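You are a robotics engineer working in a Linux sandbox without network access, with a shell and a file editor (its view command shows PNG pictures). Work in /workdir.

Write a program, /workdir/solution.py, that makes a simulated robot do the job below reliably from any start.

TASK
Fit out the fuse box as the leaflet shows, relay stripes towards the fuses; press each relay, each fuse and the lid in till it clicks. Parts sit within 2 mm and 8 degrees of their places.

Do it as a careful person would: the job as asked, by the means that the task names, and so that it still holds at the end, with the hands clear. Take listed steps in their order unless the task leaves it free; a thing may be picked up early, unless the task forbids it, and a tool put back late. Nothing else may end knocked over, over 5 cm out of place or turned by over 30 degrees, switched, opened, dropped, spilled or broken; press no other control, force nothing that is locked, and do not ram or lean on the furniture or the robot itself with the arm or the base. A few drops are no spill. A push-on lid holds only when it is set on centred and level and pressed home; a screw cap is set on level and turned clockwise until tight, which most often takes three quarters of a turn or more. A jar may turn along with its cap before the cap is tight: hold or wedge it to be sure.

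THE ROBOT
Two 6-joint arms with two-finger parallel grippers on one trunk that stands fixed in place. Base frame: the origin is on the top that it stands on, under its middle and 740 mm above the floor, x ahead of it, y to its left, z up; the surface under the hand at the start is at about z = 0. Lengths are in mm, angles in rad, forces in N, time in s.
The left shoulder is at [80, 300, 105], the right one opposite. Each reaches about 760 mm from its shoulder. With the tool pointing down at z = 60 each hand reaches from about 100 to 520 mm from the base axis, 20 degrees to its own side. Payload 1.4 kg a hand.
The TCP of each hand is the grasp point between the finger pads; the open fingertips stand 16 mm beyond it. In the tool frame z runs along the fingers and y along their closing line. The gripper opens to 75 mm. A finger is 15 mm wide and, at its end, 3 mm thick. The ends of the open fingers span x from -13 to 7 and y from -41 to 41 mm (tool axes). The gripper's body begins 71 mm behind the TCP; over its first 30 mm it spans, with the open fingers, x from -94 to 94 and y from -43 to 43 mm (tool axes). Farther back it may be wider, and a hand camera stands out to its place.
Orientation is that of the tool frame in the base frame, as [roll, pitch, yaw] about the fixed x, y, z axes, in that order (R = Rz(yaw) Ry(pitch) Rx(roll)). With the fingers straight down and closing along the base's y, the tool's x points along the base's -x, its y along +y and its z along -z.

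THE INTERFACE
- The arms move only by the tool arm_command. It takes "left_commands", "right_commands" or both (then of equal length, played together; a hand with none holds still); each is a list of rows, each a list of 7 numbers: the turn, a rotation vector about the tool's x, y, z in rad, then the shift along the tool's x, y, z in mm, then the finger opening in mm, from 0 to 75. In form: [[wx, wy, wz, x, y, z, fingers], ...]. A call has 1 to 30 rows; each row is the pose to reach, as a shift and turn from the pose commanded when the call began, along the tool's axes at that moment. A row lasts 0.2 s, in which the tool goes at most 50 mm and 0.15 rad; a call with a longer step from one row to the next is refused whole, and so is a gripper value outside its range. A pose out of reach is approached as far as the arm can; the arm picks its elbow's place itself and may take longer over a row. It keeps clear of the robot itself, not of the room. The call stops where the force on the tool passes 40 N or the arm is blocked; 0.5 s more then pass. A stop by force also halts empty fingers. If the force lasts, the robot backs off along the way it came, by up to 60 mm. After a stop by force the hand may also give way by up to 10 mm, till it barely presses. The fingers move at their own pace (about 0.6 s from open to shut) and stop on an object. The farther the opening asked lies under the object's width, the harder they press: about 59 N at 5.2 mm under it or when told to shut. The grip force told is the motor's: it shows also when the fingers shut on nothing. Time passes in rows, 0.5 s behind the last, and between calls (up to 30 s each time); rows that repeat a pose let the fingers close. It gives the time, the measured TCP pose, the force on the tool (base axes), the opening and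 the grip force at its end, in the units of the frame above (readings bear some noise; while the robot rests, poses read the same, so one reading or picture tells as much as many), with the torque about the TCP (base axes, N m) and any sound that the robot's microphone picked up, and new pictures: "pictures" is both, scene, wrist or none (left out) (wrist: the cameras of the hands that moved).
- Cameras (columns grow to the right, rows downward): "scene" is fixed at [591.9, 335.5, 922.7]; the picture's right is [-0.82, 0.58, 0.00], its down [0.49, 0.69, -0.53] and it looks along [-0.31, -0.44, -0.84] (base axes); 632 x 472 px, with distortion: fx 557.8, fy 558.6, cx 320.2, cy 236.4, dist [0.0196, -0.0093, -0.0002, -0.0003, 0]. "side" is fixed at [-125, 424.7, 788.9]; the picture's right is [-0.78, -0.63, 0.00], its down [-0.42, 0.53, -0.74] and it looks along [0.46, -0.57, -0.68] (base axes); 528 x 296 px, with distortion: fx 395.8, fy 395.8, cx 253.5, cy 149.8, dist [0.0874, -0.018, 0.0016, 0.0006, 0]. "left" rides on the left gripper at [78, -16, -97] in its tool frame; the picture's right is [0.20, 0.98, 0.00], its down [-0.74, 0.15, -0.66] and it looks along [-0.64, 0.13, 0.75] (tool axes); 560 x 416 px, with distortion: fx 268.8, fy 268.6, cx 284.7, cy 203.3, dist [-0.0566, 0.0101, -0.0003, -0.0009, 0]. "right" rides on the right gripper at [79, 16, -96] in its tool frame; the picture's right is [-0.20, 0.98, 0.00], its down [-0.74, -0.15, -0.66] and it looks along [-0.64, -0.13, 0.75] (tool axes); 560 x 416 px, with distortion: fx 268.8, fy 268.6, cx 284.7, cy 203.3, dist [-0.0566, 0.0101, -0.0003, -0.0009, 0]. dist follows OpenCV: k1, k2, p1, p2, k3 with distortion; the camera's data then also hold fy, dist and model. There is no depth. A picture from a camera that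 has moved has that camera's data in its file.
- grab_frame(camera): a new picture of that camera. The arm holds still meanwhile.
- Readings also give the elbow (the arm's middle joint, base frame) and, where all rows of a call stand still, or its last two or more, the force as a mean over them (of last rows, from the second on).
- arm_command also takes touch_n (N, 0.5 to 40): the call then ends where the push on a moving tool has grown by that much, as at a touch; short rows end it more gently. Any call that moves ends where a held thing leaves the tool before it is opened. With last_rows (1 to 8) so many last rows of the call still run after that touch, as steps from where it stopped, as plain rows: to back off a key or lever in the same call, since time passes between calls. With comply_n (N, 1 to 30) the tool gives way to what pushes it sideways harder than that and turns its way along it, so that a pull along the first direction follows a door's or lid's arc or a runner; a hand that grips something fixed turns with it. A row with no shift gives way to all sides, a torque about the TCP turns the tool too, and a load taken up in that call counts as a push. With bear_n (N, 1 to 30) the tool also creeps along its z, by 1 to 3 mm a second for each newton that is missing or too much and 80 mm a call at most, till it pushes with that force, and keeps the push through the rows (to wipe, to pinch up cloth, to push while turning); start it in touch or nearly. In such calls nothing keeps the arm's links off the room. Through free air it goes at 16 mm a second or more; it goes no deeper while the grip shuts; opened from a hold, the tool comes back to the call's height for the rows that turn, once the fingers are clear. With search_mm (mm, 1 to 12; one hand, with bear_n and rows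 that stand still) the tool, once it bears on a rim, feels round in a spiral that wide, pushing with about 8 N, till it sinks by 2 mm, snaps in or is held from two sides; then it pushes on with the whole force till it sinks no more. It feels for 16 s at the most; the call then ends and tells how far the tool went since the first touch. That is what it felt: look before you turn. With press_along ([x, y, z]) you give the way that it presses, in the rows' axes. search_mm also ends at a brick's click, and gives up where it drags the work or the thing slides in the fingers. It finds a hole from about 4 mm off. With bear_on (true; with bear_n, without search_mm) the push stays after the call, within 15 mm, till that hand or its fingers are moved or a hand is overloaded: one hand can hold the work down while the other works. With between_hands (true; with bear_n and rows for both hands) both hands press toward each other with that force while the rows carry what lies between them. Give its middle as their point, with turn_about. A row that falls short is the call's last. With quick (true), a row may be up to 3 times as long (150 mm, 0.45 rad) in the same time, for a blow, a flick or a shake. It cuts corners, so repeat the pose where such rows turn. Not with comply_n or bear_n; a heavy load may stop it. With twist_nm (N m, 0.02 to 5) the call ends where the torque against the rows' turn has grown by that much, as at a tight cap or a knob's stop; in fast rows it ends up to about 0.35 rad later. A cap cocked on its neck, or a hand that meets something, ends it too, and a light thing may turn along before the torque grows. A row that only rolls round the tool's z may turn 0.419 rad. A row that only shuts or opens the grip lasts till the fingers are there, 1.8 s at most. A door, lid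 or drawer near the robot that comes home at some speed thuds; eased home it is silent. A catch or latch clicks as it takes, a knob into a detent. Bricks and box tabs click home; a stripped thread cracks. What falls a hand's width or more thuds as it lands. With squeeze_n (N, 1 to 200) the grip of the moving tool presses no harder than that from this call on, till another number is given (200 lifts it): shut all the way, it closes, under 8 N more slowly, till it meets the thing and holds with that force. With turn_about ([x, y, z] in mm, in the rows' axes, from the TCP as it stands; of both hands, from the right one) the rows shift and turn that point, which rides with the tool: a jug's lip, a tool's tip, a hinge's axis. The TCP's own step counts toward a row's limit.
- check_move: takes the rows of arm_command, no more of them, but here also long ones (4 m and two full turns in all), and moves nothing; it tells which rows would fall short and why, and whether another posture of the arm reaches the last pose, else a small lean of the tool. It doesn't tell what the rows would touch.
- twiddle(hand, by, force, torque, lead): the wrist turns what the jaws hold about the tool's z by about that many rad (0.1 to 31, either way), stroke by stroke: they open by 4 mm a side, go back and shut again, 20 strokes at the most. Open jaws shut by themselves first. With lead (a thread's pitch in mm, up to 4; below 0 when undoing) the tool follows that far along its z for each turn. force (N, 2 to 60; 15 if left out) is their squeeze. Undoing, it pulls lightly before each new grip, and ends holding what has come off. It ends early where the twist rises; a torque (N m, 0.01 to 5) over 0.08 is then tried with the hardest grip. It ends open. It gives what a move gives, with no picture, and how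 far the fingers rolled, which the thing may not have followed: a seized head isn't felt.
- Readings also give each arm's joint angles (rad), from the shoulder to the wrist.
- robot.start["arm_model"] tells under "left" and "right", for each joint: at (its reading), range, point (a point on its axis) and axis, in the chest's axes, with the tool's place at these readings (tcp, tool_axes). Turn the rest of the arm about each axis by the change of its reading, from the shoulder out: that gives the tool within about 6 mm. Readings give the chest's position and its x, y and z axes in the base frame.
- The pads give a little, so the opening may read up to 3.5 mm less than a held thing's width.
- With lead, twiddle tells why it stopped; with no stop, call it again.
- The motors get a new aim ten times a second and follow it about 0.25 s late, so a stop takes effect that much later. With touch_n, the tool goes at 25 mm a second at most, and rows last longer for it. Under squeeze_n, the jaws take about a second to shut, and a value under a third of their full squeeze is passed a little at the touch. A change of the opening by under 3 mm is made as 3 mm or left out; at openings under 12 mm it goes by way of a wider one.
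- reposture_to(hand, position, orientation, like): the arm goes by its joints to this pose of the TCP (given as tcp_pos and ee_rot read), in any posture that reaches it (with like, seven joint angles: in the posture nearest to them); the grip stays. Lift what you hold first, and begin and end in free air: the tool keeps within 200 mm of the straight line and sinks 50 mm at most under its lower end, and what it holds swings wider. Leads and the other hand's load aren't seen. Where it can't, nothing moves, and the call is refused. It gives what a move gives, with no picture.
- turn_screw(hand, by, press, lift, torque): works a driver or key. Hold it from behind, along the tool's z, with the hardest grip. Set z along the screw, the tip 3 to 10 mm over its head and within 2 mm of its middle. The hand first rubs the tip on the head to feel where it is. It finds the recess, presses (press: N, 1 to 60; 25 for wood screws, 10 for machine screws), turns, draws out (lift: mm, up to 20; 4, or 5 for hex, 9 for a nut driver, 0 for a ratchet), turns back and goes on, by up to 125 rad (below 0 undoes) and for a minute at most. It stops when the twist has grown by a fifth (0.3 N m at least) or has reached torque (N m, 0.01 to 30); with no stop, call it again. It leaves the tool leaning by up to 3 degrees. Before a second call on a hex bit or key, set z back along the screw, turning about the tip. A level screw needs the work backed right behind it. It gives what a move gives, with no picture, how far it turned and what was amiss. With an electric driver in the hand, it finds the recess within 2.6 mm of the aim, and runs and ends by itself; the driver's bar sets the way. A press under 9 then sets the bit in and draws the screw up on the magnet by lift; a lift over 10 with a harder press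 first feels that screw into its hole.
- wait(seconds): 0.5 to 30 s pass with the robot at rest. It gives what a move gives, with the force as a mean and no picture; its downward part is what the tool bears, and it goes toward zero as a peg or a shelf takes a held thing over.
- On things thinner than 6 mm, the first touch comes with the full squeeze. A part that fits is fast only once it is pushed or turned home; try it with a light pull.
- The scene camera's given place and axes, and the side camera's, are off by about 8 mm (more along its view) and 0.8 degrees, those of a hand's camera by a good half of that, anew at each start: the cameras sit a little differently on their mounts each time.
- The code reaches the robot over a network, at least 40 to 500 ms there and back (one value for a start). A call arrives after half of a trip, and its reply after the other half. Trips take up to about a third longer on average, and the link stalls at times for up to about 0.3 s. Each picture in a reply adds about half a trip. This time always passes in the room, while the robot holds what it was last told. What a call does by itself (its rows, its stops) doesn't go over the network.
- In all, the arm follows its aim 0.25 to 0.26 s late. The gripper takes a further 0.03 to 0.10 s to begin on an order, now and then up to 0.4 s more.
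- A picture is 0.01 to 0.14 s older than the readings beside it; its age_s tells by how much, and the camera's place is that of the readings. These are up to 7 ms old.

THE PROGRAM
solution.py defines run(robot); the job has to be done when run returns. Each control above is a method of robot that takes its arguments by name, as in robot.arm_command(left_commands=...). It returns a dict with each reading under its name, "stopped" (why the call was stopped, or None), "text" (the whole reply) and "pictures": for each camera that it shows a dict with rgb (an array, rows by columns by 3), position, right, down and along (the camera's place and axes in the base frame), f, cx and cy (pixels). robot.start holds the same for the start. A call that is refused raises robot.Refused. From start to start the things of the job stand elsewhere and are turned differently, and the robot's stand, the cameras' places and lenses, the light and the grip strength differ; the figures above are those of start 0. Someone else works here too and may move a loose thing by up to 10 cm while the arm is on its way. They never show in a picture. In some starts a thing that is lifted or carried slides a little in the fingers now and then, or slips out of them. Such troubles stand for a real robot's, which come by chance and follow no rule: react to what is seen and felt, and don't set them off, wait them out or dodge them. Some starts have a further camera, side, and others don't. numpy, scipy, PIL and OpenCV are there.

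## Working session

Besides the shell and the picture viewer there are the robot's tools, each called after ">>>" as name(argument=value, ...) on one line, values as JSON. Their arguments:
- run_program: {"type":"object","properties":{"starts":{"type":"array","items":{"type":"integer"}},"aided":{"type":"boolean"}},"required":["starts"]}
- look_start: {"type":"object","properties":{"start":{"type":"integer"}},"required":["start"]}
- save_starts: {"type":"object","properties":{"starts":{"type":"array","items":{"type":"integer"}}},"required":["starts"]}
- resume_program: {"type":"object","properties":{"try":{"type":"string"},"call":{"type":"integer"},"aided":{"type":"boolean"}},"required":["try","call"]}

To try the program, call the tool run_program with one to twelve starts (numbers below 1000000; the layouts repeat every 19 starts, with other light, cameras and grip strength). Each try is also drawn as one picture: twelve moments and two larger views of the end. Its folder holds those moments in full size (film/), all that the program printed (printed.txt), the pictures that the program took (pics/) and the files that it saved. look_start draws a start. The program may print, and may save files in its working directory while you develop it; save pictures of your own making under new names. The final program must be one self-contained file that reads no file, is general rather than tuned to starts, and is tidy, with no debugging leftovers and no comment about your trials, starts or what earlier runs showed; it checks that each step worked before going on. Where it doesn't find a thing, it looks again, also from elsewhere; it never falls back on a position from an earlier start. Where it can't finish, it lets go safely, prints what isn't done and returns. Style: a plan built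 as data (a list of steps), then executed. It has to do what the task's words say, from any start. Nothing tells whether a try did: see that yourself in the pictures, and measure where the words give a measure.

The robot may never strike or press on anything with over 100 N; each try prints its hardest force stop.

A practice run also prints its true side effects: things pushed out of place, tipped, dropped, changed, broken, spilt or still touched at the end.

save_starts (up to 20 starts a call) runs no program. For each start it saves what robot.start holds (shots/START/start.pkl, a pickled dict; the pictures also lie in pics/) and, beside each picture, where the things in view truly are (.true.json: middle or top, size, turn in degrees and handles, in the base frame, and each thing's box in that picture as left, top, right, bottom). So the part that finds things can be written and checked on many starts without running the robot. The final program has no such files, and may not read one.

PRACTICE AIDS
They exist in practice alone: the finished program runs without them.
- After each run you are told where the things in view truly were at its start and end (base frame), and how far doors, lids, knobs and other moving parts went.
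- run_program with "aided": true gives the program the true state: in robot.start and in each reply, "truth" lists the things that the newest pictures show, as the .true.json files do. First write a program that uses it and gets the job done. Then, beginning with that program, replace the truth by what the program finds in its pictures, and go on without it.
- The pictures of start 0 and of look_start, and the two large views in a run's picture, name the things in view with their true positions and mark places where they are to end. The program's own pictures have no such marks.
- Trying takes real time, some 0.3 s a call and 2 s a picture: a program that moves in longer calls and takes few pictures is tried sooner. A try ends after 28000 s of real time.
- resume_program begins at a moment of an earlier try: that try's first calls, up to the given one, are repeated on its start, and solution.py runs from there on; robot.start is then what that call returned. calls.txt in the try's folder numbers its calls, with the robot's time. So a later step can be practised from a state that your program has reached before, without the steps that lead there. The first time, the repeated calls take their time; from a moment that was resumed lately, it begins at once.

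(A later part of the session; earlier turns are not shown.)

```bash
cd /workdir; cat src/c_sight.py src/c_thing.py
```

```text
# ---------------------------------------------------------------- pictures

WOOD = np.array([0.14, 0.32])  # redness and warmth of the table


class Picture:
    """A picture, its lens and the camera's frame in the room."""

    def __init__(self, data, pose=None):
        self.rgb = np.asarray(data["rgb"])
        self.focal = np.array([data["f"], data.get("fy", data["f"])])
        self.centre = np.array([data["cx"], data["cy"]])
        self.dist = np.array(data.get("dist", [0] * 5), float)
        if pose is None:
            u, _, v = np.linalg.svd(np.c_[data["right"], data["down"], data["along"]])
            pose = shift(*data["position"])
            pose[:3, :3] = u @ v
        self.pose = pose
        self.solids = []  # the robot's, in the camera's frame
        self.cast = np.zeros(2)

    def sees(self, points, thing=None):
        """Which points are in the picture and not behind the robot."""
        local = place(inv(self.pose) if thing is None else inv(self.pose) @ thing, points)
        return (local[:, 2] > 30) & self.inside(self.project(local)) & ~shaded(local, self.solids)

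    def free(self):
        """1 where the picture doesn't show the robot."""
        height, width = self.rgb.shape[:2]
        rows, columns = grid(np.arange(1.5, height, 4), np.arange(1.5, width, 4))
        far = 2000 * self.rays(np.c_[columns, rows]) @ self.pose[:3, :3]
        mask = (~shaded(far, self.solids)).reshape(len(np.unique(rows)), -1).astype(np.float32)
        mask = cv2.resize(cv2.erode(mask, np.ones((3, 3))), (width, height), interpolation=cv2.INTER_NEAREST)
        mask[[0, -1]] = mask[:, [0, -1]] = 0
        return mask

    def raw_tones(self):
        """Redness, warmth and lightness of each pixel, all logarithmic."""
        mix = np.float32([[1, 0.5, 1 / 3], [-1, 0.5, 1 / 3], [0, -1, 1 / 3]])
        return np.log(blur(self.rgb.astype(np.float32), 0.7) + 12) @ mix

    def wood(self):
        """The tones of the table in this picture."""
        tones = self.raw_tones[::3, ::3][self.free[::3, ::3] > 0]
        wooden = (abs(tones - [0.22, 0.45, 5]) < [0.22, 0.35, 1.1]).all(1)
        return np.median(tones[wooden], 0) if wooden.sum() > 200 else np.array([*WOOD + self.cast, 4.8])

    def tones(self):
        """The tones without the camera's cast, lightness counted from the table's."""
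        return self.raw_tones - np.float32([*self.cast, self.wood[2]])

    def project(self, local):
        """Pixels of points that are given in the camera's frame."""
        depth = np.maximum(local[..., 2], 1.0)
        x, y = local[..., 0] / depth, local[..., 1] / depth
        r = np.minimum(x * x + y * y, 3)
        k1, k2, p1, p2, k3 = self.dist
        g = 1 + r * (k1 + r * (k2 + r * k3))
        bent = np.stack([x * g + 2 * p1 * x * y + p2 * (r + 2 * x * x),
                         y * g + p1 * (r + 2 * y * y) + 2 * p2 * x * y], -1)
        return bent * self.focal + self.centre

    def pixels(self, points, thing=None):
        """Pixels of points of the room, or of a thing with the given frame."""
        seen = inv(self.pose)
        return self.project(place(seen if thing is None else seen @ thing, points))

    def rays(self, pixels):
        lens = np.array([[self.focal[0], 0, self.centre[0]], [0, self.focal[1], self.centre[1]], [0, 0, 1]])
        flat = cv2.undistortPoints(np.array(pixels, float).reshape(-1, 1, 2), lens, self.dist).reshape(-1, 2)
        return np.c_[flat, np.ones(len(flat))] @ self.pose[:3, :3].T

    def at_height(self, pixels, z):
        rays = self.rays(pixels)
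        return self.pose[:3, 3] + rays * (z - self.pose[2, 3]) / np.minimum(rays[:, 2:], -1e-3)

    def inside(self, pixels, rim=3):
        size = np.array(self.rgb.shape[1::-1])
        return ((pixels > rim) & (pixels < size - 1 - rim)).all(-1)

    def flatten(self, image, plane, half, step):
        """The image as it lies on the xy plane of a frame: rows along y, columns along x."""
        x, y = np.meshgrid(*(np.arange(step / 2 - h, h, step) for h in half))
        return sample(image, self.pixels(np.stack([x, y, 0 * x], -1).reshape(-1, 3), plane).reshape(*x.shape, 2))

    def across(self, thing, points, ways):
        """Pixels of points on a thing's lines, and the lines' normals in the picture."""
        at = self.pixels(points, thing)
        along = self.pixels(points + 0.3 * ways, thing) - at
        along /= np.linalg.norm(along, axis=-1, keepdims=True) + 1e-9
        return at, np.stack([along[..., 1], -along[..., 0]], -1)


def solid(points):
    """The planes that enclose the points, as rows of an outward normal and an offset."""
    return np.unique(ConvexHull(points).equations.round(5), axis=0)


def shaded(points, solids):
    """Which points a solid hides from the origin."""
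    out = np.zeros(len(points), bool)
    for planes in solids:
        slopes = points @ planes[:, :3].T + 1e-9
        cuts = -planes[:, 3] / slopes
        out |= np.where(slopes < 0, cuts, 0).max(1, initial=0) < np.where(slopes > 0, cuts, 1).min(1, initial=1)
    return out


def sample(image, pixels, how=cv2.INTER_LINEAR):
    pixels = np.clip(pixels, -1e4, 1e4).astype(np.float32)
    return cv2.remap(image, pixels[..., 0], pixels[..., 1], how, borderMode=cv2.BORDER_REPLICATE)


def blur(image, sigma):
    return cv2.GaussianBlur(image, (0, 0), sigma)


def profiles(image, at, normals, reach):
    """Values across lines, four to the pixel, out to `reach` pixels on both sides."""
    steps = np.arange(-reach, reach + 0.01, 0.25)
    return sample(image, at[:, None] + normals[:, None] * steps[:, None], cv2.INTER_CUBIC)


def peaks(response):
    """Offset from the middle, in pixels, and height of the peak of each profile."""
    rows = np.arange(len(response))
    k = np.clip(response.argmax(1), 2, response.shape[1] - 3)
    a, b, c = (response[rows, k + d] for d in (-2, 0, 2))
    fine = np.clip((a - c) / np.minimum(a - 2 * b + c, -1e-6), -2, 2)
    return (k + fine - (response.shape[1] - 1) / 2) / 4, b


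def edge_loss(count):
    """A loss that forgives strays among the first `count` misses only."""
    def loss(z):
        rho = np.array([z, np.ones_like(z), np.zeros_like(z)])
        grown = 1 + z[:count]
        rho[:, :count] = np.log(grown), 1 / grown, -1 / grown ** 2
        return rho
    return loss


# --------------------------------------------------------- the print of the box

def print_lines():
    points, ways = [], []
    for kind, (a, b) in OUTLINE.items():
        for socket in SOCKETS[kind]:
            lines = [((s * a, t * (b - 2.5), 0), (0, 1, 0)) for s in (-1, 1) for t in np.linspace(-1, 1, 12)]
            lines += [((t * (a - 2.5), b, 0), (1, 0, 0)) for t in np.linspace(-1, 1, round(a * 0.75))]
            points += [spot(socket, point) for point, _ in lines]
            ways += [way for _, way in lines]
    return np.array(points), np.array(ways, float)


def drawing(half, step, shapes):
    """Rectangles (x, y, half width, half height, value), laid out as Picture.flatten does."""
    image = np.zeros((round(half[1] * 8), round(half[0] * 8)), np.float32)
    for x, y, a, b, value in shapes:
        rows, columns = ([round(4 * (c + h + s * r)) for s in (-1, 1)]
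                         for c, h, r in ((y, half[1], b), (x, half[0], a)))
        image[slice(*rows), slice(*columns)] = value
    return cv2.resize(image, None, fx=0.25 / step, fy=0.25 / step, interpolation=cv2.INTER_AREA)


def print_shapes():
    shapes = []
    for kind, (a, b) in OUTLINE.items():
        for socket in SOCKETS[kind]:
            x, y = socket[:2, 3]
            shapes += [(x, y, a + 0.6, b + 0.6, 1), (x, y, a - 0.6, b - 0.6, 0)]
            shapes.append((x, y - 21, 5, 3, 0.5) if kind == "fuse" else (x, y - 18.7, 11, 1.2, 1))
    return shapes


PRINT_POINTS, PRINT_WAYS = print_lines()
PRINT_HALF = np.array([128, 56])


def track_print(picture, box, usable, reaches=(3, 1.5, 1.5), spread=(1, 1, 1, 99, 99, 99)):
    """Fits the box's frame to the white lines; gives it, the lines' count and their weight."""
    grey, x = blur(picture.rgb.astype(np.float32).mean(2), 0.6), np.zeros(6)
    for reach in reaches:
        at, normals = picture.across(box @ frame(x), PRINT_POINTS, PRINT_WAYS)
        cut = profiles(grey, at, normals, reach + 2)
        _, heights = peaks(cut[:, 8:-8] - np.maximum(cut[:, :-16], cut[:, 16:]))
        found = usable & picture.inside(at) & (heights > 10)
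        if found.sum() < 30:
            return box, 0, None
        offsets, _ = peaks(2 * cut[:, 8:-8] - cut[:, :-16] - cut[:, 16:])
        points, normals, goal = PRINT_POINTS[found], normals[found], (at + normals * offsets[:, None])[found]
        fit = least_squares(lambda x: np.r_[((picture.pixels(points, box @ frame(x)) - goal) * normals).sum(1), 0.6 * x / spread],
                            x, loss=edge_loss(len(goal)), f_scale=reach / 5, x_scale=[0.01] * 3 + [1] * 3, max_nfev=15)
        x = fit.x
    return box @ frame(x), int((abs(fit.fun[:-6]) < 0.5).sum()), fit.jac.T @ fit.jac / 0.5 ** 2


def seek_print(picture, box, usable, play):
    """As track_print, for a box that may be `play` mm from where it is thought to be."""
    light = np.log(picture.rgb.astype(np.float32).min(2) + 25)
    pattern = drawing(PRINT_HALF, 1, print_shapes())
    pattern = blur(pattern, 1.5) - blur(pattern, 4)
    matches = []
    for yaw, z in zip(*grid(rad(np.arange(-play // 8, play // 8 + 1) * 1.5), np.arange(-(play // 16), play // 16 + 1) * 9)):
        plane = box @ planar(0, 0, yaw, z)
        flat = picture.flatten(light, plane, PRINT_HALF + play, 1)
        score = cv2.matchTemplate(np.clip(blur(flat, 1) - blur(flat, 3), -0.1, 0.15), pattern, cv2.TM_CCORR)
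        _, best, _, (x, y) = cv2.minMaxLoc(score)
        matches.append((best, plane @ shift(x - play, y - play)))
    matches.sort(key=lambda match: -match[0])
    fits = [track_print(picture, plane, usable, (5, 3, 1.5)) for _, plane in matches[:4]]
    box = max(fits, key=lambda fit: fit[1])[0]
    slips = [x for x in (0, -31, 31, -62, 62) if abs(x) < 1.5 * play]
    return max((track_print(picture, box @ shift(x), usable) for x in slips), key=lambda fit: fit[1])


# ------------------------------------------------- the hand in its own camera

MOUNTS = {"left": frame([*rad([-34.35, -27.97, 74.71]), 78.1, -16.2, -96.25]),
          "right": frame([*rad([-29.5, -36.25, 96.8]), 78.1, 16.2, -96.25])}
TIP = 16.0  # the fingertips' distance beyond the TCP
PAD = np.array([-0.5, 0, TIP - 4])  # where the fingers hold, on the tool


def finger_lines(opening):
    """Points on the outline of both fingers as the hand's camera sees them, and its direction."""
    corners = [(-37, 1.4, -18), (-20.2, 0.1, 0), (-6, 0, TIP), (5, 0, TIP), (5, 2.8, TIP), (5, 7.63, -10.8), (5, 16.55, -32)]
    spans = [(0.05, 0.95, 6), (0.05, 0.85, 6), (0.3, 0.7, 3), (0.35, 0.65, 4), (0.12, 0.85, 8), (0.15, 1, 8)]
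    points, ways = [], []
    for side in (-1, 1):
        line = (np.array(corners) + [0, opening / 2, 0]) * [1, side, 1]
        for a, b, span in zip(line, line[1:], spans):
            points += [a + (b - a) * t for t in np.linspace(*span)]
            ways += [side * (b - a) / np.linalg.norm(b - a)] * span[2]
    return np.array(points), np.array(ways)


def fit_mount(pictures, mount, opening):
    """The camera's true frame on the tool, from the outline of the fingers; also the share that fits."""
    points, ways = finger_lines(opening)
    warm = blur(np.median([p.rgb.astype(np.float32) @ np.float32([1, 0.3, -0.3]) for p in pictures], 0), 0.6)
    view = copy.copy(pictures[0])
    view.pose = mount
    _, normals = view.across(None, points, ways)
    slips = np.stack(grid(np.arange(-11, 11.1, 0.75), np.arange(-11, 11.1, 0.75), np.arange(-14, 14.1, 2)), -1)
    at = view.project(place(inv(mount), points) - slips[:, None])
    soft = blur(warm, 1.2)
    rise = sample(soft, at + normals) - sample(soft, at - normals)
    x = np.r_[0, 0, 0, slips[np.clip(rise, 0, 16).sum(1).argmax()]]
    spread = np.array([0.005, 0.005, 0.005, 3, 3, 5])
    for reach in (4, 2, 1.5):
        view.pose = mount @ frame(x)
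        at, normals = view.across(None, points, ways)
        cut = profiles(warm, at, normals, reach + 1.5)
        offsets, heights = peaks(cut[:, 8:] - cut[:, :-8])
        goal = at + normals * offsets[:, None]

        def misses(x):
            seen = view.project(place(inv(mount @ frame(x)), points))
            return np.r_[((seen - goal) * normals).sum(1) * (heights > 8), 0.15 * x / spread]

        fit = least_squares(misses, x, loss="soft_l1", f_scale=reach / 6, x_scale="jac")
        x = fit.x
    return mount @ frame(x), np.mean((abs(fit.fun[:-6]) < 0.4) & (heights > 8))


# ------------------------------------------------------- the parts in a picture

HUES = {"red": (29, 0.6), "orange": (67, 0.7), "yellow": (85, 0.7), "green": (169, 0.35), "teal": (210, 0.35), "blue": (236, 0.5)}
SHADES = {"black": (-9, -0.45), "grey": (-1.0, 0.35), "white": (0.1, 9), "metal": (-9, 9)}


def ramp(x, start, end):
    return np.clip((x - start) / (end - start), 0, 1)


def likeness(tones, colour):
    """How much tones look like a colour, from 0 to 1."""
    red, warm, light = np.moveaxis(tones, -1, 0)
    depth = np.hypot(red, warm)
    if colour in SHADES:
        low, high = SHADES[colour]
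        plain = ramp(0.4 * red + 0.92 * warm, 0.24, 0.1) * ramp(depth, 0.45, 0.3)
        return plain * ramp(light, low - 0.15, low + 0.15) * ramp(light, high + 0.15, high - 0.15)
    hue, least = HUES[colour]
    off = abs((np.degrees(np.arctan2(warm, red)) - hue + 180) % 360 - 180)
    width = 9 if colour in ("orange", "yellow") else 14
    return ramp(off, 1.3 * width, 0.7 * width) * ramp(depth, 0.75 * least, 1.25 * least)


class Cuboid:
    """Points on the twelve edges of a body that stands on its frame's xy plane."""

    def __init__(self, size, rounding):
        self.half, self.rounding = np.array(size) / 2, rounding
        self.middle = np.array([0, 0, self.half[2]])
        signs, ways, places = [], [], []
        for axis, a, b in itertools.product(range(3), (-1, 1), (-1, 1)):
            for t in np.linspace(-1, 1, 2 + min(int(size[axis] / 4), 10)) * (self.half[axis] - 2):
                signs.append(np.roll([0, a, b], axis))
                ways.append(np.eye(3)[axis])
                places.append(ways[-1] * t)
        self.signs, self.ways = np.array(signs), np.array(ways)
        self.points = self.middle + self.signs * (self.half - rounding) + places

    def outline(self, picture, frames):
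        """For each frame: the edges' pixels, their outward normals, and their share in the outline."""
        seen = inv(picture.pose) @ frames
        eyes = inv(seen)[..., None, :3, 3] - self.middle
        facing = (self.signs * eyes > self.half - self.rounding).sum(-1)
        local = place(seen, self.points)
        at = picture.project(local)
        along = picture.project(place(seen, self.points + self.ways)) - at
        lengths = np.linalg.norm(along, axis=-1) + 1e-9
        normals = along[..., ::-1] * [1, -1] / lengths[..., None]
        normals *= np.sign(((at - picture.project(place(seen, [self.middle]))) * normals).sum(-1))[..., None]
        scale = picture.focal[0] / np.maximum(local[..., 2], 30)
        return at + normals * (self.rounding * scale)[..., None], normals, (facing == 1) * np.minimum(lengths / scale, 1)


SHAPES = {"fuse": Cuboid(BODY["fuse"], 0.3), "relay": Cuboid(BODY["relay"], 1.0), "lid": Cuboid(BODY["lid"], 0.5)}


def outline_scores(picture, kind, colour, frames, shown=None):
    """How well a body's outline fits the picture at each of the frames, from 0 to 1."""
    at, normals, shares = SHAPES[kind].outline(picture, frames)
    shares = shares * (sample(picture.free, at) if shown is None else shown)
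    inner, outer = (sample(picture.tones, at + step * normals) for step in (-2, 2))
    contrast = ramp(np.linalg.norm((inner - outer) * np.float32([1, 1, 0.6]), axis=-1), 0.03, 0.3)
    fits = likeness(inner, colour) * contrast * (1 - (0.3 if colour in SHADES else 0.8) * likeness(outer, colour))
    return (fits * shares).sum(-1) / np.maximum(shares.sum(-1), 12)


def fit_outline(picture, kind, colour, T, spread, reaches=(2.5, 1.5), axes=np.eye(4)):
    """Moves the frame T onto the body's outline, by about `spread` along `axes`; also gives the share that fits."""
    shape, x, spread = SHAPES[kind], np.zeros(7), np.r_[spread, 0.3]  # the last: pixels by which blur widens it
    image = blur(picture.rgb.astype(np.float32), 0.5)

    def moved(x):
        return T @ axes @ frame(x) @ inv(axes)

    for reach in reaches:
        at, normals, shares = shape.outline(picture, moved(x))
        used = (shares > 0.15) & picture.sees(shape.points + 0.5 * shape.signs * [1, 0, 1], moved(x))
        if used.sum() < 8:
            return T, 0.0
        at, normals, shares = at[used], normals[used], shares[used]
        cut = profiles(image, at, normals, reach + 1.25)
        offsets, heights = peaks(np.linalg.norm(cut[:, 6:] - cut[:, :-6], axis=-1))
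        goal = at + normals * offsets[:, None]
        own = likeness(sample(picture.tones, (goal - 2.5 * normals)[None])[0], colour)
        weights = ramp(heights, 4, 14) * ramp(own, 0.05, 0.4) * (abs(offsets) < reach + 0.25)

        def misses(x):
            seen = shape.outline(picture, moved(x))[0][used]
            return np.r_[(((seen - goal) * normals).sum(1) + x[6]) * weights * np.sqrt(shares), 0.6 * x / spread]

        fit = least_squares(misses, x, loss=edge_loss(len(goal)), f_scale=reach / 3, x_scale=spread, max_nfev=10)
        x = fit.x
    return moved(x), np.average(weights * (abs(fit.fun[:-7]) < 0.8), weights=shares)


def rests(kind):
    """The ways in which a part can rest, as frames from the point of the surface under its body."""
    thick, _, tall = BODY[kind]
    return {"flat": shift(tall / 2, 0, thick / 2) @ turn(1, -math.pi / 2), "sunk": np.eye(4),
            "upright": shift(z=PINS[kind]), "inverted": shift(z=tall) @ turn(1, math.pi)}


def tones_at(picture, kind, T, points):
    """The tones at points of a part; NaN where they are hidden."""
    shape, seen = SHAPES[kind], inv(picture.pose) @ T
    body = solid(place(seen, shape.middle + (shape.half - 0.3) * np.stack(grid(*[[-1, 1]] * 3), -1)))
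    shown = picture.sees(points, T) & ~shaded(place(seen, points), [body])
    return np.where(shown[:, None], sample(picture.tones, picture.pixels(points, T)[None])[0], np.nan)


def pin_score(picture, kind, T):
    """How clearly the pins show where the frame puts them, from 0 to 1."""
    x, own, beside = (0, [-8.25, -8.25, 8.25, 8.25], [-15, -1, 1, 15]) if kind == "fuse" else (6, [-6, -2, 2, 6], [-15, -16, 16, 15])
    on, off = (tones_at(picture, kind, T, np.stack(grid([x], y, [-4, -6, -8, -10]), -1)) for y in (own, beside))
    metal = likeness(on, "metal")
    marks = metal * (1 - likeness(off, "metal") + ramp(np.linalg.norm(on - off, axis=1), 0.05, 0.35)) / 2
    return np.nansum(marks) / max(np.isfinite(marks).sum(), 6)


def stripe_scores(picture, T):
    """How much darker than the rest the head of a relay is at the stripe's place, for each quarter turn."""
    points = np.stack(grid(np.linspace(-6, 6, 5), [-10.3, -9.5, -8.7], [BODY["relay"][2]]), -1)
    lights = np.array([tones_at(picture, "relay", T @ turn(2, k * math.pi / 2), points)[:, 2] for k in range(4)])
    counts = np.isfinite(lights).sum(1)
    means = np.where(counts >= 6, np.nansum(lights, 1) / np.maximum(counts, 1), np.nan)
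    if np.isfinite(means).sum() < 3:
        return np.zeros(4)
    return np.nan_to_num([np.nanmin(np.delete(means, k)) - means[k] for k in range(4)])


def locate(picture, kind, colour, near, poses, reach=6):
    """The frame of a part that rests in one of the poses near a point of a surface, and how well it fits."""
    steps, found = np.arange(-reach, reach + 0.1, 1.5), []
    turns = 4 if kind == "relay" else 2
    x, y, yaw = grid(steps, steps, rad(np.arange(0, 360 / turns, 6)))
    grounds = planar(near[0] + x, near[1] + y, yaw, near[2])
    for pose in poses:
        rest = rests(kind)[pose]
        ground = grounds[outline_scores(picture, kind, colour, grounds @ rest).argmax()]
        for k in range(turns if pose == "flat" else 1):
            T = ground @ turn(2, k * 2 * math.pi / turns) @ rest
            if pose == "flat":
                mark = pin_score(picture, kind, T)
            elif kind == "relay":
                stripes = stripe_scores(picture, T)
                T, mark = T @ turn(2, stripes.argmax() * math.pi / 2), ramp(stripes.max(), 0, 0.3)
            else:
                mark = 0.3
            found.append((outline_scores(picture, kind, colour, T[None])[0] + 0.5 * mark, mark, T))
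    _, mark, T = max(found, key=lambda each: each[0])
    T, share = fit_resting(picture, kind, colour, T)
    return T, share * ramp(mark, 0, 0.2)


def fit_resting(picture, kind, colour, T):
    """As fit_outline, for a thing that can only slide and turn on its surface."""
    upward = abs(T[2, :3]) > 0.7
    return fit_outline(picture, kind, colour, T, np.r_[np.where(upward, 0.1, 1e-4), np.where(upward, 1, 4)], axes=shift(*SHAPES[kind].middle))


def locate_held(picture, thing, tool, play):
    """The frame of a thing between the pads of a tool, on that tool, and how well it fits."""
    kind, colour = thing.kind, thing.colour
    pads, shape = tool @ shift(*PAD), SHAPES[kind]
    start = tool @ thing.T
    x, z, pitch = grid(*[np.linspace(-play, play, 1 + 2 * math.ceil(play / 1.2))] * 2, rad(np.arange(-play, play + 0.1) * 2.5))
    frames = pads @ shift(x, 0, z) @ turn(1, pitch) @ inv(pads) @ start
    shown = picture.sees(shape.points + 0.5 * shape.signs * [1, 0, 1], start)
    scores = outline_scores(picture, kind, colour, frames, shown) - 0.004 * np.hypot(x, z) - 0.15 * abs(pitch)
    fits = [fit_outline(picture, kind, colour, T, np.r_[rad([0.7, 1.5, 0.7]), 1.5, 0.5, 1.5], axes=inv(T) @ pads)
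            for T in (start, frames[scores.argmax()])]
    T, share = fits[fits[1][1] > fits[0][1] + 0.12]
    return inv(tool) @ T, share


def locate_offered(picture, thing, T):
    """The frame of a thing that the other hand holds near the frame T, and how well it fits."""
    shape = SHAPES[thing.kind]
    slips = np.stack(grid(*[np.arange(-9, 9.1, 1.2)] * 2, [0]), -1) @ picture.pose[:3, :3].T
    frames = shift(*slips.T) @ T
    shown = picture.sees(shape.points + 0.5 * shape.signs, T)
    scores = outline_scores(picture, thing.kind, thing.colour, frames, shown) - 0.005 * np.linalg.norm(slips, axis=1)
    return fit_outline(picture, thing.kind, thing.colour, frames[scores.argmax()], np.r_[rad([1.5] * 3), [1.5] * 3],
                       axes=shift(*shape.middle))
```

```bash
cd /workdir; cat src/d_arm.py src/e_room.py src/f_rig.py
```

```text
# -------------------------------------------------------------------- an arm

SAG = rad([0.055, 0.04, 0.39, 0.3])  # of joints 2 to 5, for each unit of their load
PLAY = rad(0.11)  # of the first joint, to either side
# An arm's errors: joint offsets, the tool's turn and shift on the wrist, sag, the base's tilt and shift.
ERROR_SPREAD = np.r_[rad([0.5, 0.35, 0.6, 2.5, 2.5, 2.5, 0.3, 0.3, 0.3]), [0.4, 0.4, 0.6],
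                     rad([0.015, 0.05, 0.06, 0.15, 0.2, 0.2]), [1.0] * 3]
REST = np.array([0, 0.45, 1.33, 1.4, math.pi / 2, 0])  # the posture in which the TCP reads true
OPEN = 75.0


def bend(q, lag, errors):
    """How far the joints truly are from their readings: offsets, sag under load and play."""
    pitch = q[..., 1:4].sum(-1)
    wrist = np.sin(pitch) * (0.9 + 0.7 * np.sin(q[..., 4]))
    elbow = 5 * np.sin(q[..., 1] + q[..., 2] - FORE_BEND) + wrist
    loads = np.stack([8 * np.sin(q[..., 1]) + elbow, elbow, wrist, -np.cos(q[..., 4]) * np.cos(pitch)], -1)
    out = np.zeros_like(q) + errors[:6]
    out[..., 0] += lag
    out[..., 1:5] += loads * (SAG + errors[12:16])
    return out


def fittings(side, errors):
    """The true frames of an arm's base and of its tool, each from where it should be."""
    base, tool = frame([*errors[16:18] + rad([-0.17 * side, -0.85]), 0, 0, 0, 0]), frame(errors[6:12]) @ shift(0.7, 0, -1.1)
    drift = (base @ forward(side, REST + bend(REST, 0, errors)) @ frame(errors[6:12]) - forward(side, REST))[:3, 3]
    return shift(*errors[18:] - drift) @ base, tool


class Arm:
    """An arm's state and error model. Frames are true ones, joint angles are as read."""

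    def __init__(self, name):
        self.name, self.side = name, {"left": -1, "right": 1}[name]
        self.set_errors(np.zeros(len(ERROR_SPREAD)))
        self.mount = MOUNTS[name]
        self.q, self.lag = None, 0.0
        self.aim = None  # the pose last commanded, where it is known
        self.jaws = OPEN  # the opening asked for
        self.load = None  # what it carries
        self.casts = []  # the colour cast of its camera's pictures

    def set_errors(self, errors):
        self.errors = errors
        self.base, self.flange = fittings(self.side, errors)

    def read(self, reply):
        self.reading = shift(*reply[self.name + "_tcp_pos"])
        self.reading[:3, :3] = Rotation.from_euler("xyz", reply[self.name + "_ee_rot"]).as_matrix()
        q = inverse(self.side, self.reading)
        self.passed([q if np.isfinite(q).all() else np.delete(reply[self.name + "_joint angles"], 2)])
        self.opening = reply[self.name + "_opening"]
        self.force = np.array(reply[self.name + "_wrist_force"])

    def passed(self, path):
        for q in path:
            if self.q is not None:
                self.lag = np.clip(self.lag - (q[0] - self.q[0]), -PLAY, PLAY)
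            self.q = q

    def links(self, q):
        *links, tool = chain(self.side, q + bend(q, self.lag, self.errors))
        return [self.base @ T for T in (*links, tool @ self.flange)]

    @property
    def tool(self):
        return self.links(self.q)[-1]

    def joints(self, T):
        """The readings at which the tool is truly at the frame(s) T."""
        true = inverse(self.side, inv(self.base) @ T @ inv(self.flange))
        lag = np.clip(self.lag - (true[..., 0] - self.errors[0] - self.lag - self.q[0]), -PLAY, PLAY)
        return true - bend(true - bend(true, lag, self.errors), lag, self.errors)

    def slack(self, T):
        q = self.joints(T)
        return np.minimum(slack(q), slack(q + self.errors[:6]) + 0.03)

    def rows(self, path):
        """Rows for arm_command that lead through the given joint angles."""
        steps = inv(self.reading if self.aim is None else self.aim) @ forward(self.side, path)
        return [[*six(step).tolist(), float(self.jaws)] for step in steps]


def calibrate(arms, boxes, views):
    """Fits the arms' errors and the places the box has had to all views of its print."""
    count = 2 * len(ERROR_SPREAD)
    groups = [(k, arm, [view for view in views if view["arm"] == arm.name]) for k, arm in enumerate(arms)]
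    groups = [(k, arm, {key: np.array([view[key] for view in own]) for key in own[0]}) for k, arm, own in groups if own]

    def unpack(x):
        moves = x[count:].reshape(-1, 3) * [30, 30, 0.2]
        return x[:count].reshape(2, -1) * ERROR_SPREAD, np.array(boxes) @ planar(*moves.T)

    def misses(x):
        errors, places = unpack(x)
        out = [x * 0.7]
        for k, arm, own in groups:
            base, flange = fittings(arm.side, errors[k])
            tools = base @ forward(arm.side, own["q"] + bend(own["q"], own["lag"], errors[k])) @ flange
            miss = inv(tools @ arm.mount @ own["seen"]) @ places[own["place"]]
            miss = np.c_[Rotation.from_matrix(miss[:, :3, :3]).as_rotvec(), miss[:, :3, 3]]
            out.append((own["weight"] @ miss[..., None]).ravel())
        return np.concatenate(out)

    start = np.r_[np.ravel([arm.errors / ERROR_SPREAD for arm in arms]), np.zeros(3 * len(boxes))]
    errors, places = unpack(least_squares(misses, start, loss="soft_l1", f_scale=2, max_nfev=12).x)
    for arm, own in zip(arms, errors):
        arm.set_errors(own)
    return list(places)


def view_weight(tool, box, sharpness):
    """Whitens a view's miss, in the box's frame: the picture's own blur plus the arm's scatter."""
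    T = inv(box) @ tool
    carry = np.kron(np.eye(2), T[:3, :3])
    carry[3:, :3] = np.cross(T[:3, 3], T[:3, :3].T).T
    scatter = carry @ np.diag(np.r_[rad([0.15] * 3), [0.4] * 3] ** 2) @ carry.T
    return np.linalg.cholesky(inv(inv(sharpness + 1e-3 * np.eye(6)) + scatter)).T


# ------------------------------------------------------------ keeping clear

def finger_balls():
    """One finger as balls (x, y, z, radius), y counted from its pad."""
    balls = []
    for z in (14.6, 12, 9, 6, 2, -2, -7, -12, -18, -25, -33, -42, -52):
        radius = np.interp(-z, [-16, 10.8, 32, 52], [1.4, 3.8, 8.3, 12])
        back = np.interp(-z, [-16, 0, 18, 52], [-6, -20.2, -37, -92])
        xs = np.linspace(back + radius, 5 - radius, 2 + int((5 - back) / (1.3 * radius + 2.5)))
        balls += [(x, radius, z, radius) for x in xs]
    return np.array(balls)


FINGER_BALLS = finger_balls()
HAND_BALLS = np.array(
    [(x, y, -80, 19) for x in (-88, -64, -38, -12) for y in (-32, -11, 11, 32)]
    + [(-44, 0, z, 34) for z in (-115, -140, -165)]
    + [(x, 0, z, 24) for x, z in ((0, -125), (25, -135), (52, -135))]
    + [(84, y, z, 24) for y in (-12, 12) for z in (-106, -126)], float)
LINK_BALLS = [np.array(balls, float) for balls in (
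    [(0, 0, z, 48) for z in (-60, -10)] + [(0, 0, z, 42) for z in np.linspace(40, UPPER, 6)],
    [(-x, 0, z, 40) for x, z in zip((35, 45, 35, 25, 10), np.linspace(45, FORE - 10, 5))],
    [(0, 0, -z, 38) for z in (0, 37, WRIST)])]


def hand_balls(opening):
    finger = FINGER_BALLS + [0, opening / 2, 0, 0]
    return np.vstack([finger, finger * [1, -1, 1, 1], HAND_BALLS])


def block(T, low, high):
    """A cuboid between two corners, given in the frame T, as its middle's frame and its half sizes."""
    low, high = np.array(low, float), np.array(high, float)
    return T @ shift(*(low + high) / 2), (high - low) / 2


def block_balls(blocks, radius):
    """Balls that fill the given blocks."""
    balls = []
    for T, half in blocks:
        r = min(radius, half.min())
        axes = (np.linspace(r - h, h - r, 1 + math.ceil((h - r) / max(r, 2))) for h in half)
        points = place(T, np.stack(grid(*axes), -1))
        balls.append(np.c_[points, np.full(len(points), r)])
    return np.vstack(balls)


def distance(points, radii, blocks):
    """For each set of balls (..., n, 3), the least distance to any block."""
    least = np.full(points.shape[:-2], 999.0)
    points = points.astype(np.float32)
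    for T, half in blocks:
        out = abs((points - T[:3, 3].astype(np.float32)) @ T[:3, :3].astype(np.float32)) - half.astype(np.float32)
        x, y, z = np.moveaxis(out, -1, 0)
        inner = np.minimum(np.maximum(np.maximum(x, y), z), 0)
        outer = np.sqrt(np.maximum(x, 0) ** 2 + np.maximum(y, 0) ** 2 + np.maximum(z, 0) ** 2)
        least = np.minimum(least, (inner + outer - radii).min(-1))
    return least


def apart(points, radii, others, other_radii):
    """For each set of balls (..., n, 3), the least distance to the other balls (m, 3)."""
    squares = (points ** 2).sum(-1)[..., None] - 2 * points @ others.T + (others ** 2).sum(-1)
    return ((np.sqrt(np.maximum(squares, 0)) - other_radii).min(-1) - radii).min(-1)


def hidden(eye, points, middles, radii):
    """Which points the balls hide from the eye."""
    ways = points - eye
    lengths = np.linalg.norm(ways, axis=-1, keepdims=True)
    along = (ways / lengths) @ (middles - eye).T
    aside = ((middles - eye) ** 2).sum(-1) - along ** 2
    return ((aside < radii ** 2) & (along > 30) & (along < lengths)).any(-1)


def arm_balls(arm, q, fingers=True):
    """Middles and radii of the balls of an arm and its load at the joint angles q; the first two are its base."""
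    shoulder, elbow, pitch, _, tool = arm.links(np.asarray(q))
    hand = hand_balls(max(arm.jaws, arm.opening))
    if not fingers:
        hand = hand[hand[:, 2] < -30]
    elif arm.load is not None:
        hand = np.vstack([hand, arm.load.balls()])
    sets = list(zip((shoulder, elbow, pitch, tool), LINK_BALLS + [hand]))
    points = np.concatenate([place(T, balls[:, :3]) for T, balls in sets], -2)
    points[..., :2, :] = [(60, -300 * arm.side, 30), (60, -300 * arm.side, 85)]
    return points, np.concatenate([balls[:, 3] for _, balls in sets])


def arm_corners(arm, own):
    """Sets of corners of the solids that make up an arm; from its `own` camera the wrist is out of sight."""
    shoulder, elbow, pitch, _, tool = arm.links(arm.q)
    ribs = [np.stack(grid([back, 5], [0, thick], [z]), -1)
            for back, thick, z in ((-6, 2.8, TIP), (-30.5, 7.7, -10.8), (-75, 31, -62), (-75, 31, -70))]
    sets = [(tool, (np.vstack(piece) + [0, arm.opening / 2, 0]) * [1, side, 1])
            for piece in (ribs[:2], ribs[1:]) for side in (-1, 1)]
    boxes = [(tool, [-100, 5], [-48, 48], [-100, -64]), (shoulder, [-75, 40], [-55, 55], [-105, 50]),
             (shoulder, [-45, 45], [-50, 50], [0, UPPER + 45]), (elbow, [-90, 40], [-45, 45], [0, FORE - 40])]
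    if not own:
        boxes += [(pitch, [-45, 45], [-45, 45], [-WRIST - 45, 45]), (tool, [-85, 112], [-40, 40], [-190, -80])]
    return [place(T, points) for T, points in sets + [(T, np.stack(grid(*spans), -1)) for T, *spans in boxes]]


def route(start, goal, room_at, margin, seed):
    """Joint angles from start to goal between which the straight ways keep `margin` mm clear."""
    random = np.random.default_rng(seed)
    weights = np.array([1, 1, 1, 0.6, 0.5, 0.3])
    ends = np.array([start, goal])
    tight = room_at(ends) - 2

    def clear(a, b):
        way = np.linspace(a, b, 3 + int(abs((b - a) * weights).max() / 0.035))
        near = np.linalg.norm((way[:, None] - ends) * weights, axis=-1)
        return (room_at(way) >= np.minimum(margin, (tight + 60 * near).min(1))).all()

    if clear(start, goal):
        return [start, goal]
    for spread in (0.25, 0.45, 0.8):
        nodes = start + (goal - start) * np.clip(random.uniform(-0.4, 1.4, (160, 1)), 0, 1)
        nodes += random.normal(size=nodes.shape) * spread * random.uniform(0.3, 1, (len(nodes), 1))
        nodes = np.clip(nodes, JOINT_LOW + [0.2, 0.2, 0.15, 0.15, 0.3, 0.1], JOINT_HIGH - [0.2, 0.2, 0.2, 0.15, 0.3, 0.1])
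        nodes = np.vstack([ends, nodes[room_at(nodes) > margin + 5][:70]])
        costs = np.linalg.norm((nodes[:, None] - nodes) * weights, axis=-1) + 0.15
        costs[0, 1] = costs[1, 0] = 0
        passed = set()
        for _ in range(150):
            lengths, before = dijkstra(costs, indices=1, return_predecessors=True)
            if np.isinf(lengths[0]):
                break
            way = [0]
            while way[-1] != 1:
                way.append(before[way[-1]])
            for a, b in zip(way, way[1:]):
                if (a, b) not in passed and not clear(nodes[a], nodes[b]):
                    costs[a, b] = costs[b, a] = 0
                    break
                passed.add((a, b))
            else:
                return list(nodes[way])
    raise Trouble("no free way")


# ------------------------------------------------------------------ moving

def paced(way, side, stride):
    """Rows along a way of joint angles: eased at both ends, `stride` mm at the most."""
    frames = forward(side, way)
    moves = np.linalg.norm(np.diff(frames[:, :3, 3], axis=0), axis=1) / stride
    turns = Rotation.from_matrix(np.swapaxes(frames[:-1, :3, :3], 1, 2) @ frames[1:, :3, :3]).magnitude() / 0.135
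    covered = np.r_[0, np.cumsum(np.maximum(moves, turns) + 1e-9)]
    count = math.ceil(covered[-1] + (1 if covered[-1] > 1.5 else 0))
    speeds = np.ones(count)
    speeds[[0, -1]] = 0.5
    marks = np.cumsum(speeds) / speeds.sum() * covered[-1]
    return np.stack([np.interp(marks, covered, joint) for joint in way.T], -1)


class Rig:
    """Both arms, their way to the robot and the blocks that they keep clear of."""

    def __init__(self, robot):
        self.robot = robot
        self.left, self.right = self.arms = [Arm("left"), Arm("right")]
        self.routes = 0
        self.note(robot.start)

    def note(self, reply):
        self.reply = reply
        for arm in self.arms:
            arm.read(reply)

    def other(self, arm):
        return self.right if arm is self.left else self.left

    def blocks(self, without=()):
        raise NotImplementedError

    def room_at(self, arm, without=(), alone=False, fingers=True):
        """A function that tells, for joint angles, how many mm the arm and its load stay clear."""
        blocks = self.blocks(without)
        others, other_radii = arm_balls(self.other(arm), self.other(arm).q)
        coarse = (other_radii > 5) | (np.arange(len(others)) % 5 == 0)
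        others, other_radii = others[coarse], np.maximum(other_radii[coarse], 7)
        base = np.array([[60, -300 * arm.side, z] for z in (30, 90)])

        def room(q):
            points, radii = arm_balls(arm, q, fingers)
            points, radii = points[..., 3:, :], radii[3:]
            least = np.minimum(distance(points, radii, blocks), (points[..., 2] - radii).min(-1))
            least = np.minimum(least, apart(points[..., 13:, :], radii[13:], base, 55))
            return least if alone else np.minimum(least, apart(points, radii, others, other_radii) - 5)

        return room

    def send(self, arm, path, **options):
        """Plays rows of joint angles; gives the reason why they were stopped, if they were."""
        for k in range(0, len(path), 30):
            piece = path[k:k + 30]
            try:
                reply = self.robot.arm_command(**{arm.name + "_commands": arm.rows(piece)}, **options)
            except self.robot.Refused as refusal:
                arm.aim = None
                raise Trouble(f"a move was refused: {refusal}") from refusal
            yielding = reply["stopped"] or "bear_n" in options or "comply_n" in options
            if not yielding:
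                arm.passed(piece)
            arm.aim = None if yielding else forward(arm.side, piece[-1])
            self.note(reply)
            if reply["stopped"]:
                return reply["stopped"]
        return None

    def anchor(self, arm):
        """Commands the pose that the arm is in, so that the command is known again; in free air only."""
        aim = forward(arm.side, np.clip(arm.q, JOINT_LOW + 0.02, JOINT_HIGH - 0.02))
        try:
            self.note(self.robot.reposture_to(
                hand=arm.name, position=aim[:3, 3].tolist(), like=np.insert(arm.q, 2, 0).tolist(),
                orientation=Rotation.from_matrix(aim[:3, :3]).as_euler("xyz").tolist()))
            arm.aim = aim
        except self.robot.Refused:
            arm.aim = None

    def aimed(self, arm):
        """The joint angles from which the next move starts."""
        return arm.q if arm.aim is None else inverse(arm.side, arm.aim)

    def travel(self, arm, goal, margin=14):
        """Goes to a frame by a free way."""
        if arm.slack(goal) < 0:
            raise Trouble("out of reach")
        if arm.aim is None:
            self.anchor(arm)
        self.routes += 1
        corners = route(self.aimed(arm), arm.joints(goal), self.room_at(arm), margin, self.routes)
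        legs = [paced(np.linspace(a, b, 60), arm.side, 42) for a, b in zip(corners, corners[1:])]
        stop = self.send(arm, np.vstack([row for leg in legs for row in (leg, leg[-1:])]))
        if stop:
            raise Trouble(f"stopped on the way: {stop}")

    def line(self, arm, goal, stride=20, **options):
        """Goes straight to a frame; gives the reason why it was stopped, if it was."""
        start = self.aimed(arm)
        way = np.vstack([start, arm.joints(blend(arm.links(start)[-1], goal, 24))])
        if not np.isfinite(way).all():
            raise Trouble("out of reach")
        return self.send(arm, paced(way, arm.side, stride), **options)

    def settle(self, arm, goal, within=1.0, tries=3):
        """Makes up for the joints' friction till the tool is at the frame; gives the shift that it took."""
        trim = np.zeros(3)
        for _ in range(tries):
            miss = goal[:3, 3] - arm.tool[:3, 3]
            if np.linalg.norm(miss) < within:
                break
            trim += 0.6 * miss
            self.line(arm, shift(*trim) @ goal)
        return trim

    def grip(self, arm, opening, **options):
        arm.jaws = opening
        self.send(arm, np.array([self.aimed(arm)]), **options)

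    def rise(self, arm, height):
        """Goes straight up, also where the command lies deeper than the tool."""
        top = arm.tool[2, 3] + height
        for _ in range(4):
            lack = top - arm.tool[2, 3]
            if lack < 6:
                break
            start = arm.links(self.aimed(arm))[-1]
            steps = [step for step in np.arange(lack + 3, 5, -8) if arm.slack(shift(z=step) @ start) > 0]
            if not steps:
                break
            stop = self.line(arm, shift(z=steps[0]) @ start, 14)
            if stop and arm.load is not None:
                raise Trouble(f"stopped while lifting: {stop}")
        if arm.aim is None:
            self.anchor(arm)

    def picture(self, arm):
        picture = Picture(self.robot.grab_frame(camera=arm.name)["pictures"][arm.name], arm.tool @ arm.mount)
        corners = arm_corners(arm, True) + arm_corners(self.other(arm), False)
        picture.solids = [solid(place(inv(picture.pose), points)) for points in corners]
        picture.arm, picture.q = arm, arm.q
        arm.casts.append(picture.wood[:2] - WOOD)
        picture.cast = np.median(arm.casts, 0)
        return picture

    def viewpoints(self, arm, target, distances, margin=25):
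        """Free tool frames from which the camera has the target in clear view, and how steeply each looks."""
        yaw, tilt, roll, far = grid(rad(np.arange(0, 360, 15)), rad(np.arange(-45, 46, 15)), rad(np.arange(-30, 31, 15)), distances)
        frames = turn(2, yaw) @ turn(0, roll) @ DOWN @ turn(1, tilt)
        sights = frames[:, :3, :3] @ arm.mount[:3, :3] @ [0, -0.26, 0.966]
        eyes = target - sights * far[:, None]
        frames[:, :3, 3] = eyes - frames[:, :3, :3] @ arm.mount[:3, 3]
        good = (sights[:, 2] < -0.55) & (arm.slack(frames) > 0.1)
        frames, sights, eyes = frames[good], sights[good], eyes[good]
        q = arm.joints(frames)
        good = self.room_at(arm)(q) > margin
        others = arm_balls(self.other(arm), self.other(arm).q)
        middles, radii = arm_balls(arm, q)
        for k in np.flatnonzero(good):
            good[k] = not (hidden(eyes[k], target[None], middles[k, :16], radii[:16] + 25)[0]
                           or hidden(eyes[k], target[None], others[0], others[1] + 25)[0])
        ways = target + (eyes[:, None] - target) * np.linspace(0.25, 0.9, 8)[:, None]
        good &= distance(ways, 0, self.blocks(("unknown",))) > 12
        return frames[good], -sights[good, 2]

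    def face(self, arm, target, distances, margin=25, unlike=()):
        """Takes the camera to a steep view of the target that isn't far to go, nor like the given postures."""
        frames, steep = self.viewpoints(arm, np.array(target, float), distances, margin)
        if not len(frames):
            raise Trouble("no place to look from")
        q = arm.joints(frames)
        scores = 3 * steep - 0.3 * np.linalg.norm((q - arm.q) * [1, 1, 1, 0.6, 0.6, 0.3], axis=1)
        if len(unlike):
            scores += 3 * np.linalg.norm((q[:, None] - unlike) * [1.5, 1.5, 1.5, 1, 1.3, 0.5], axis=-1).min(1)
        self.travel(arm, frames[scores.argmax()], margin - 5)
```

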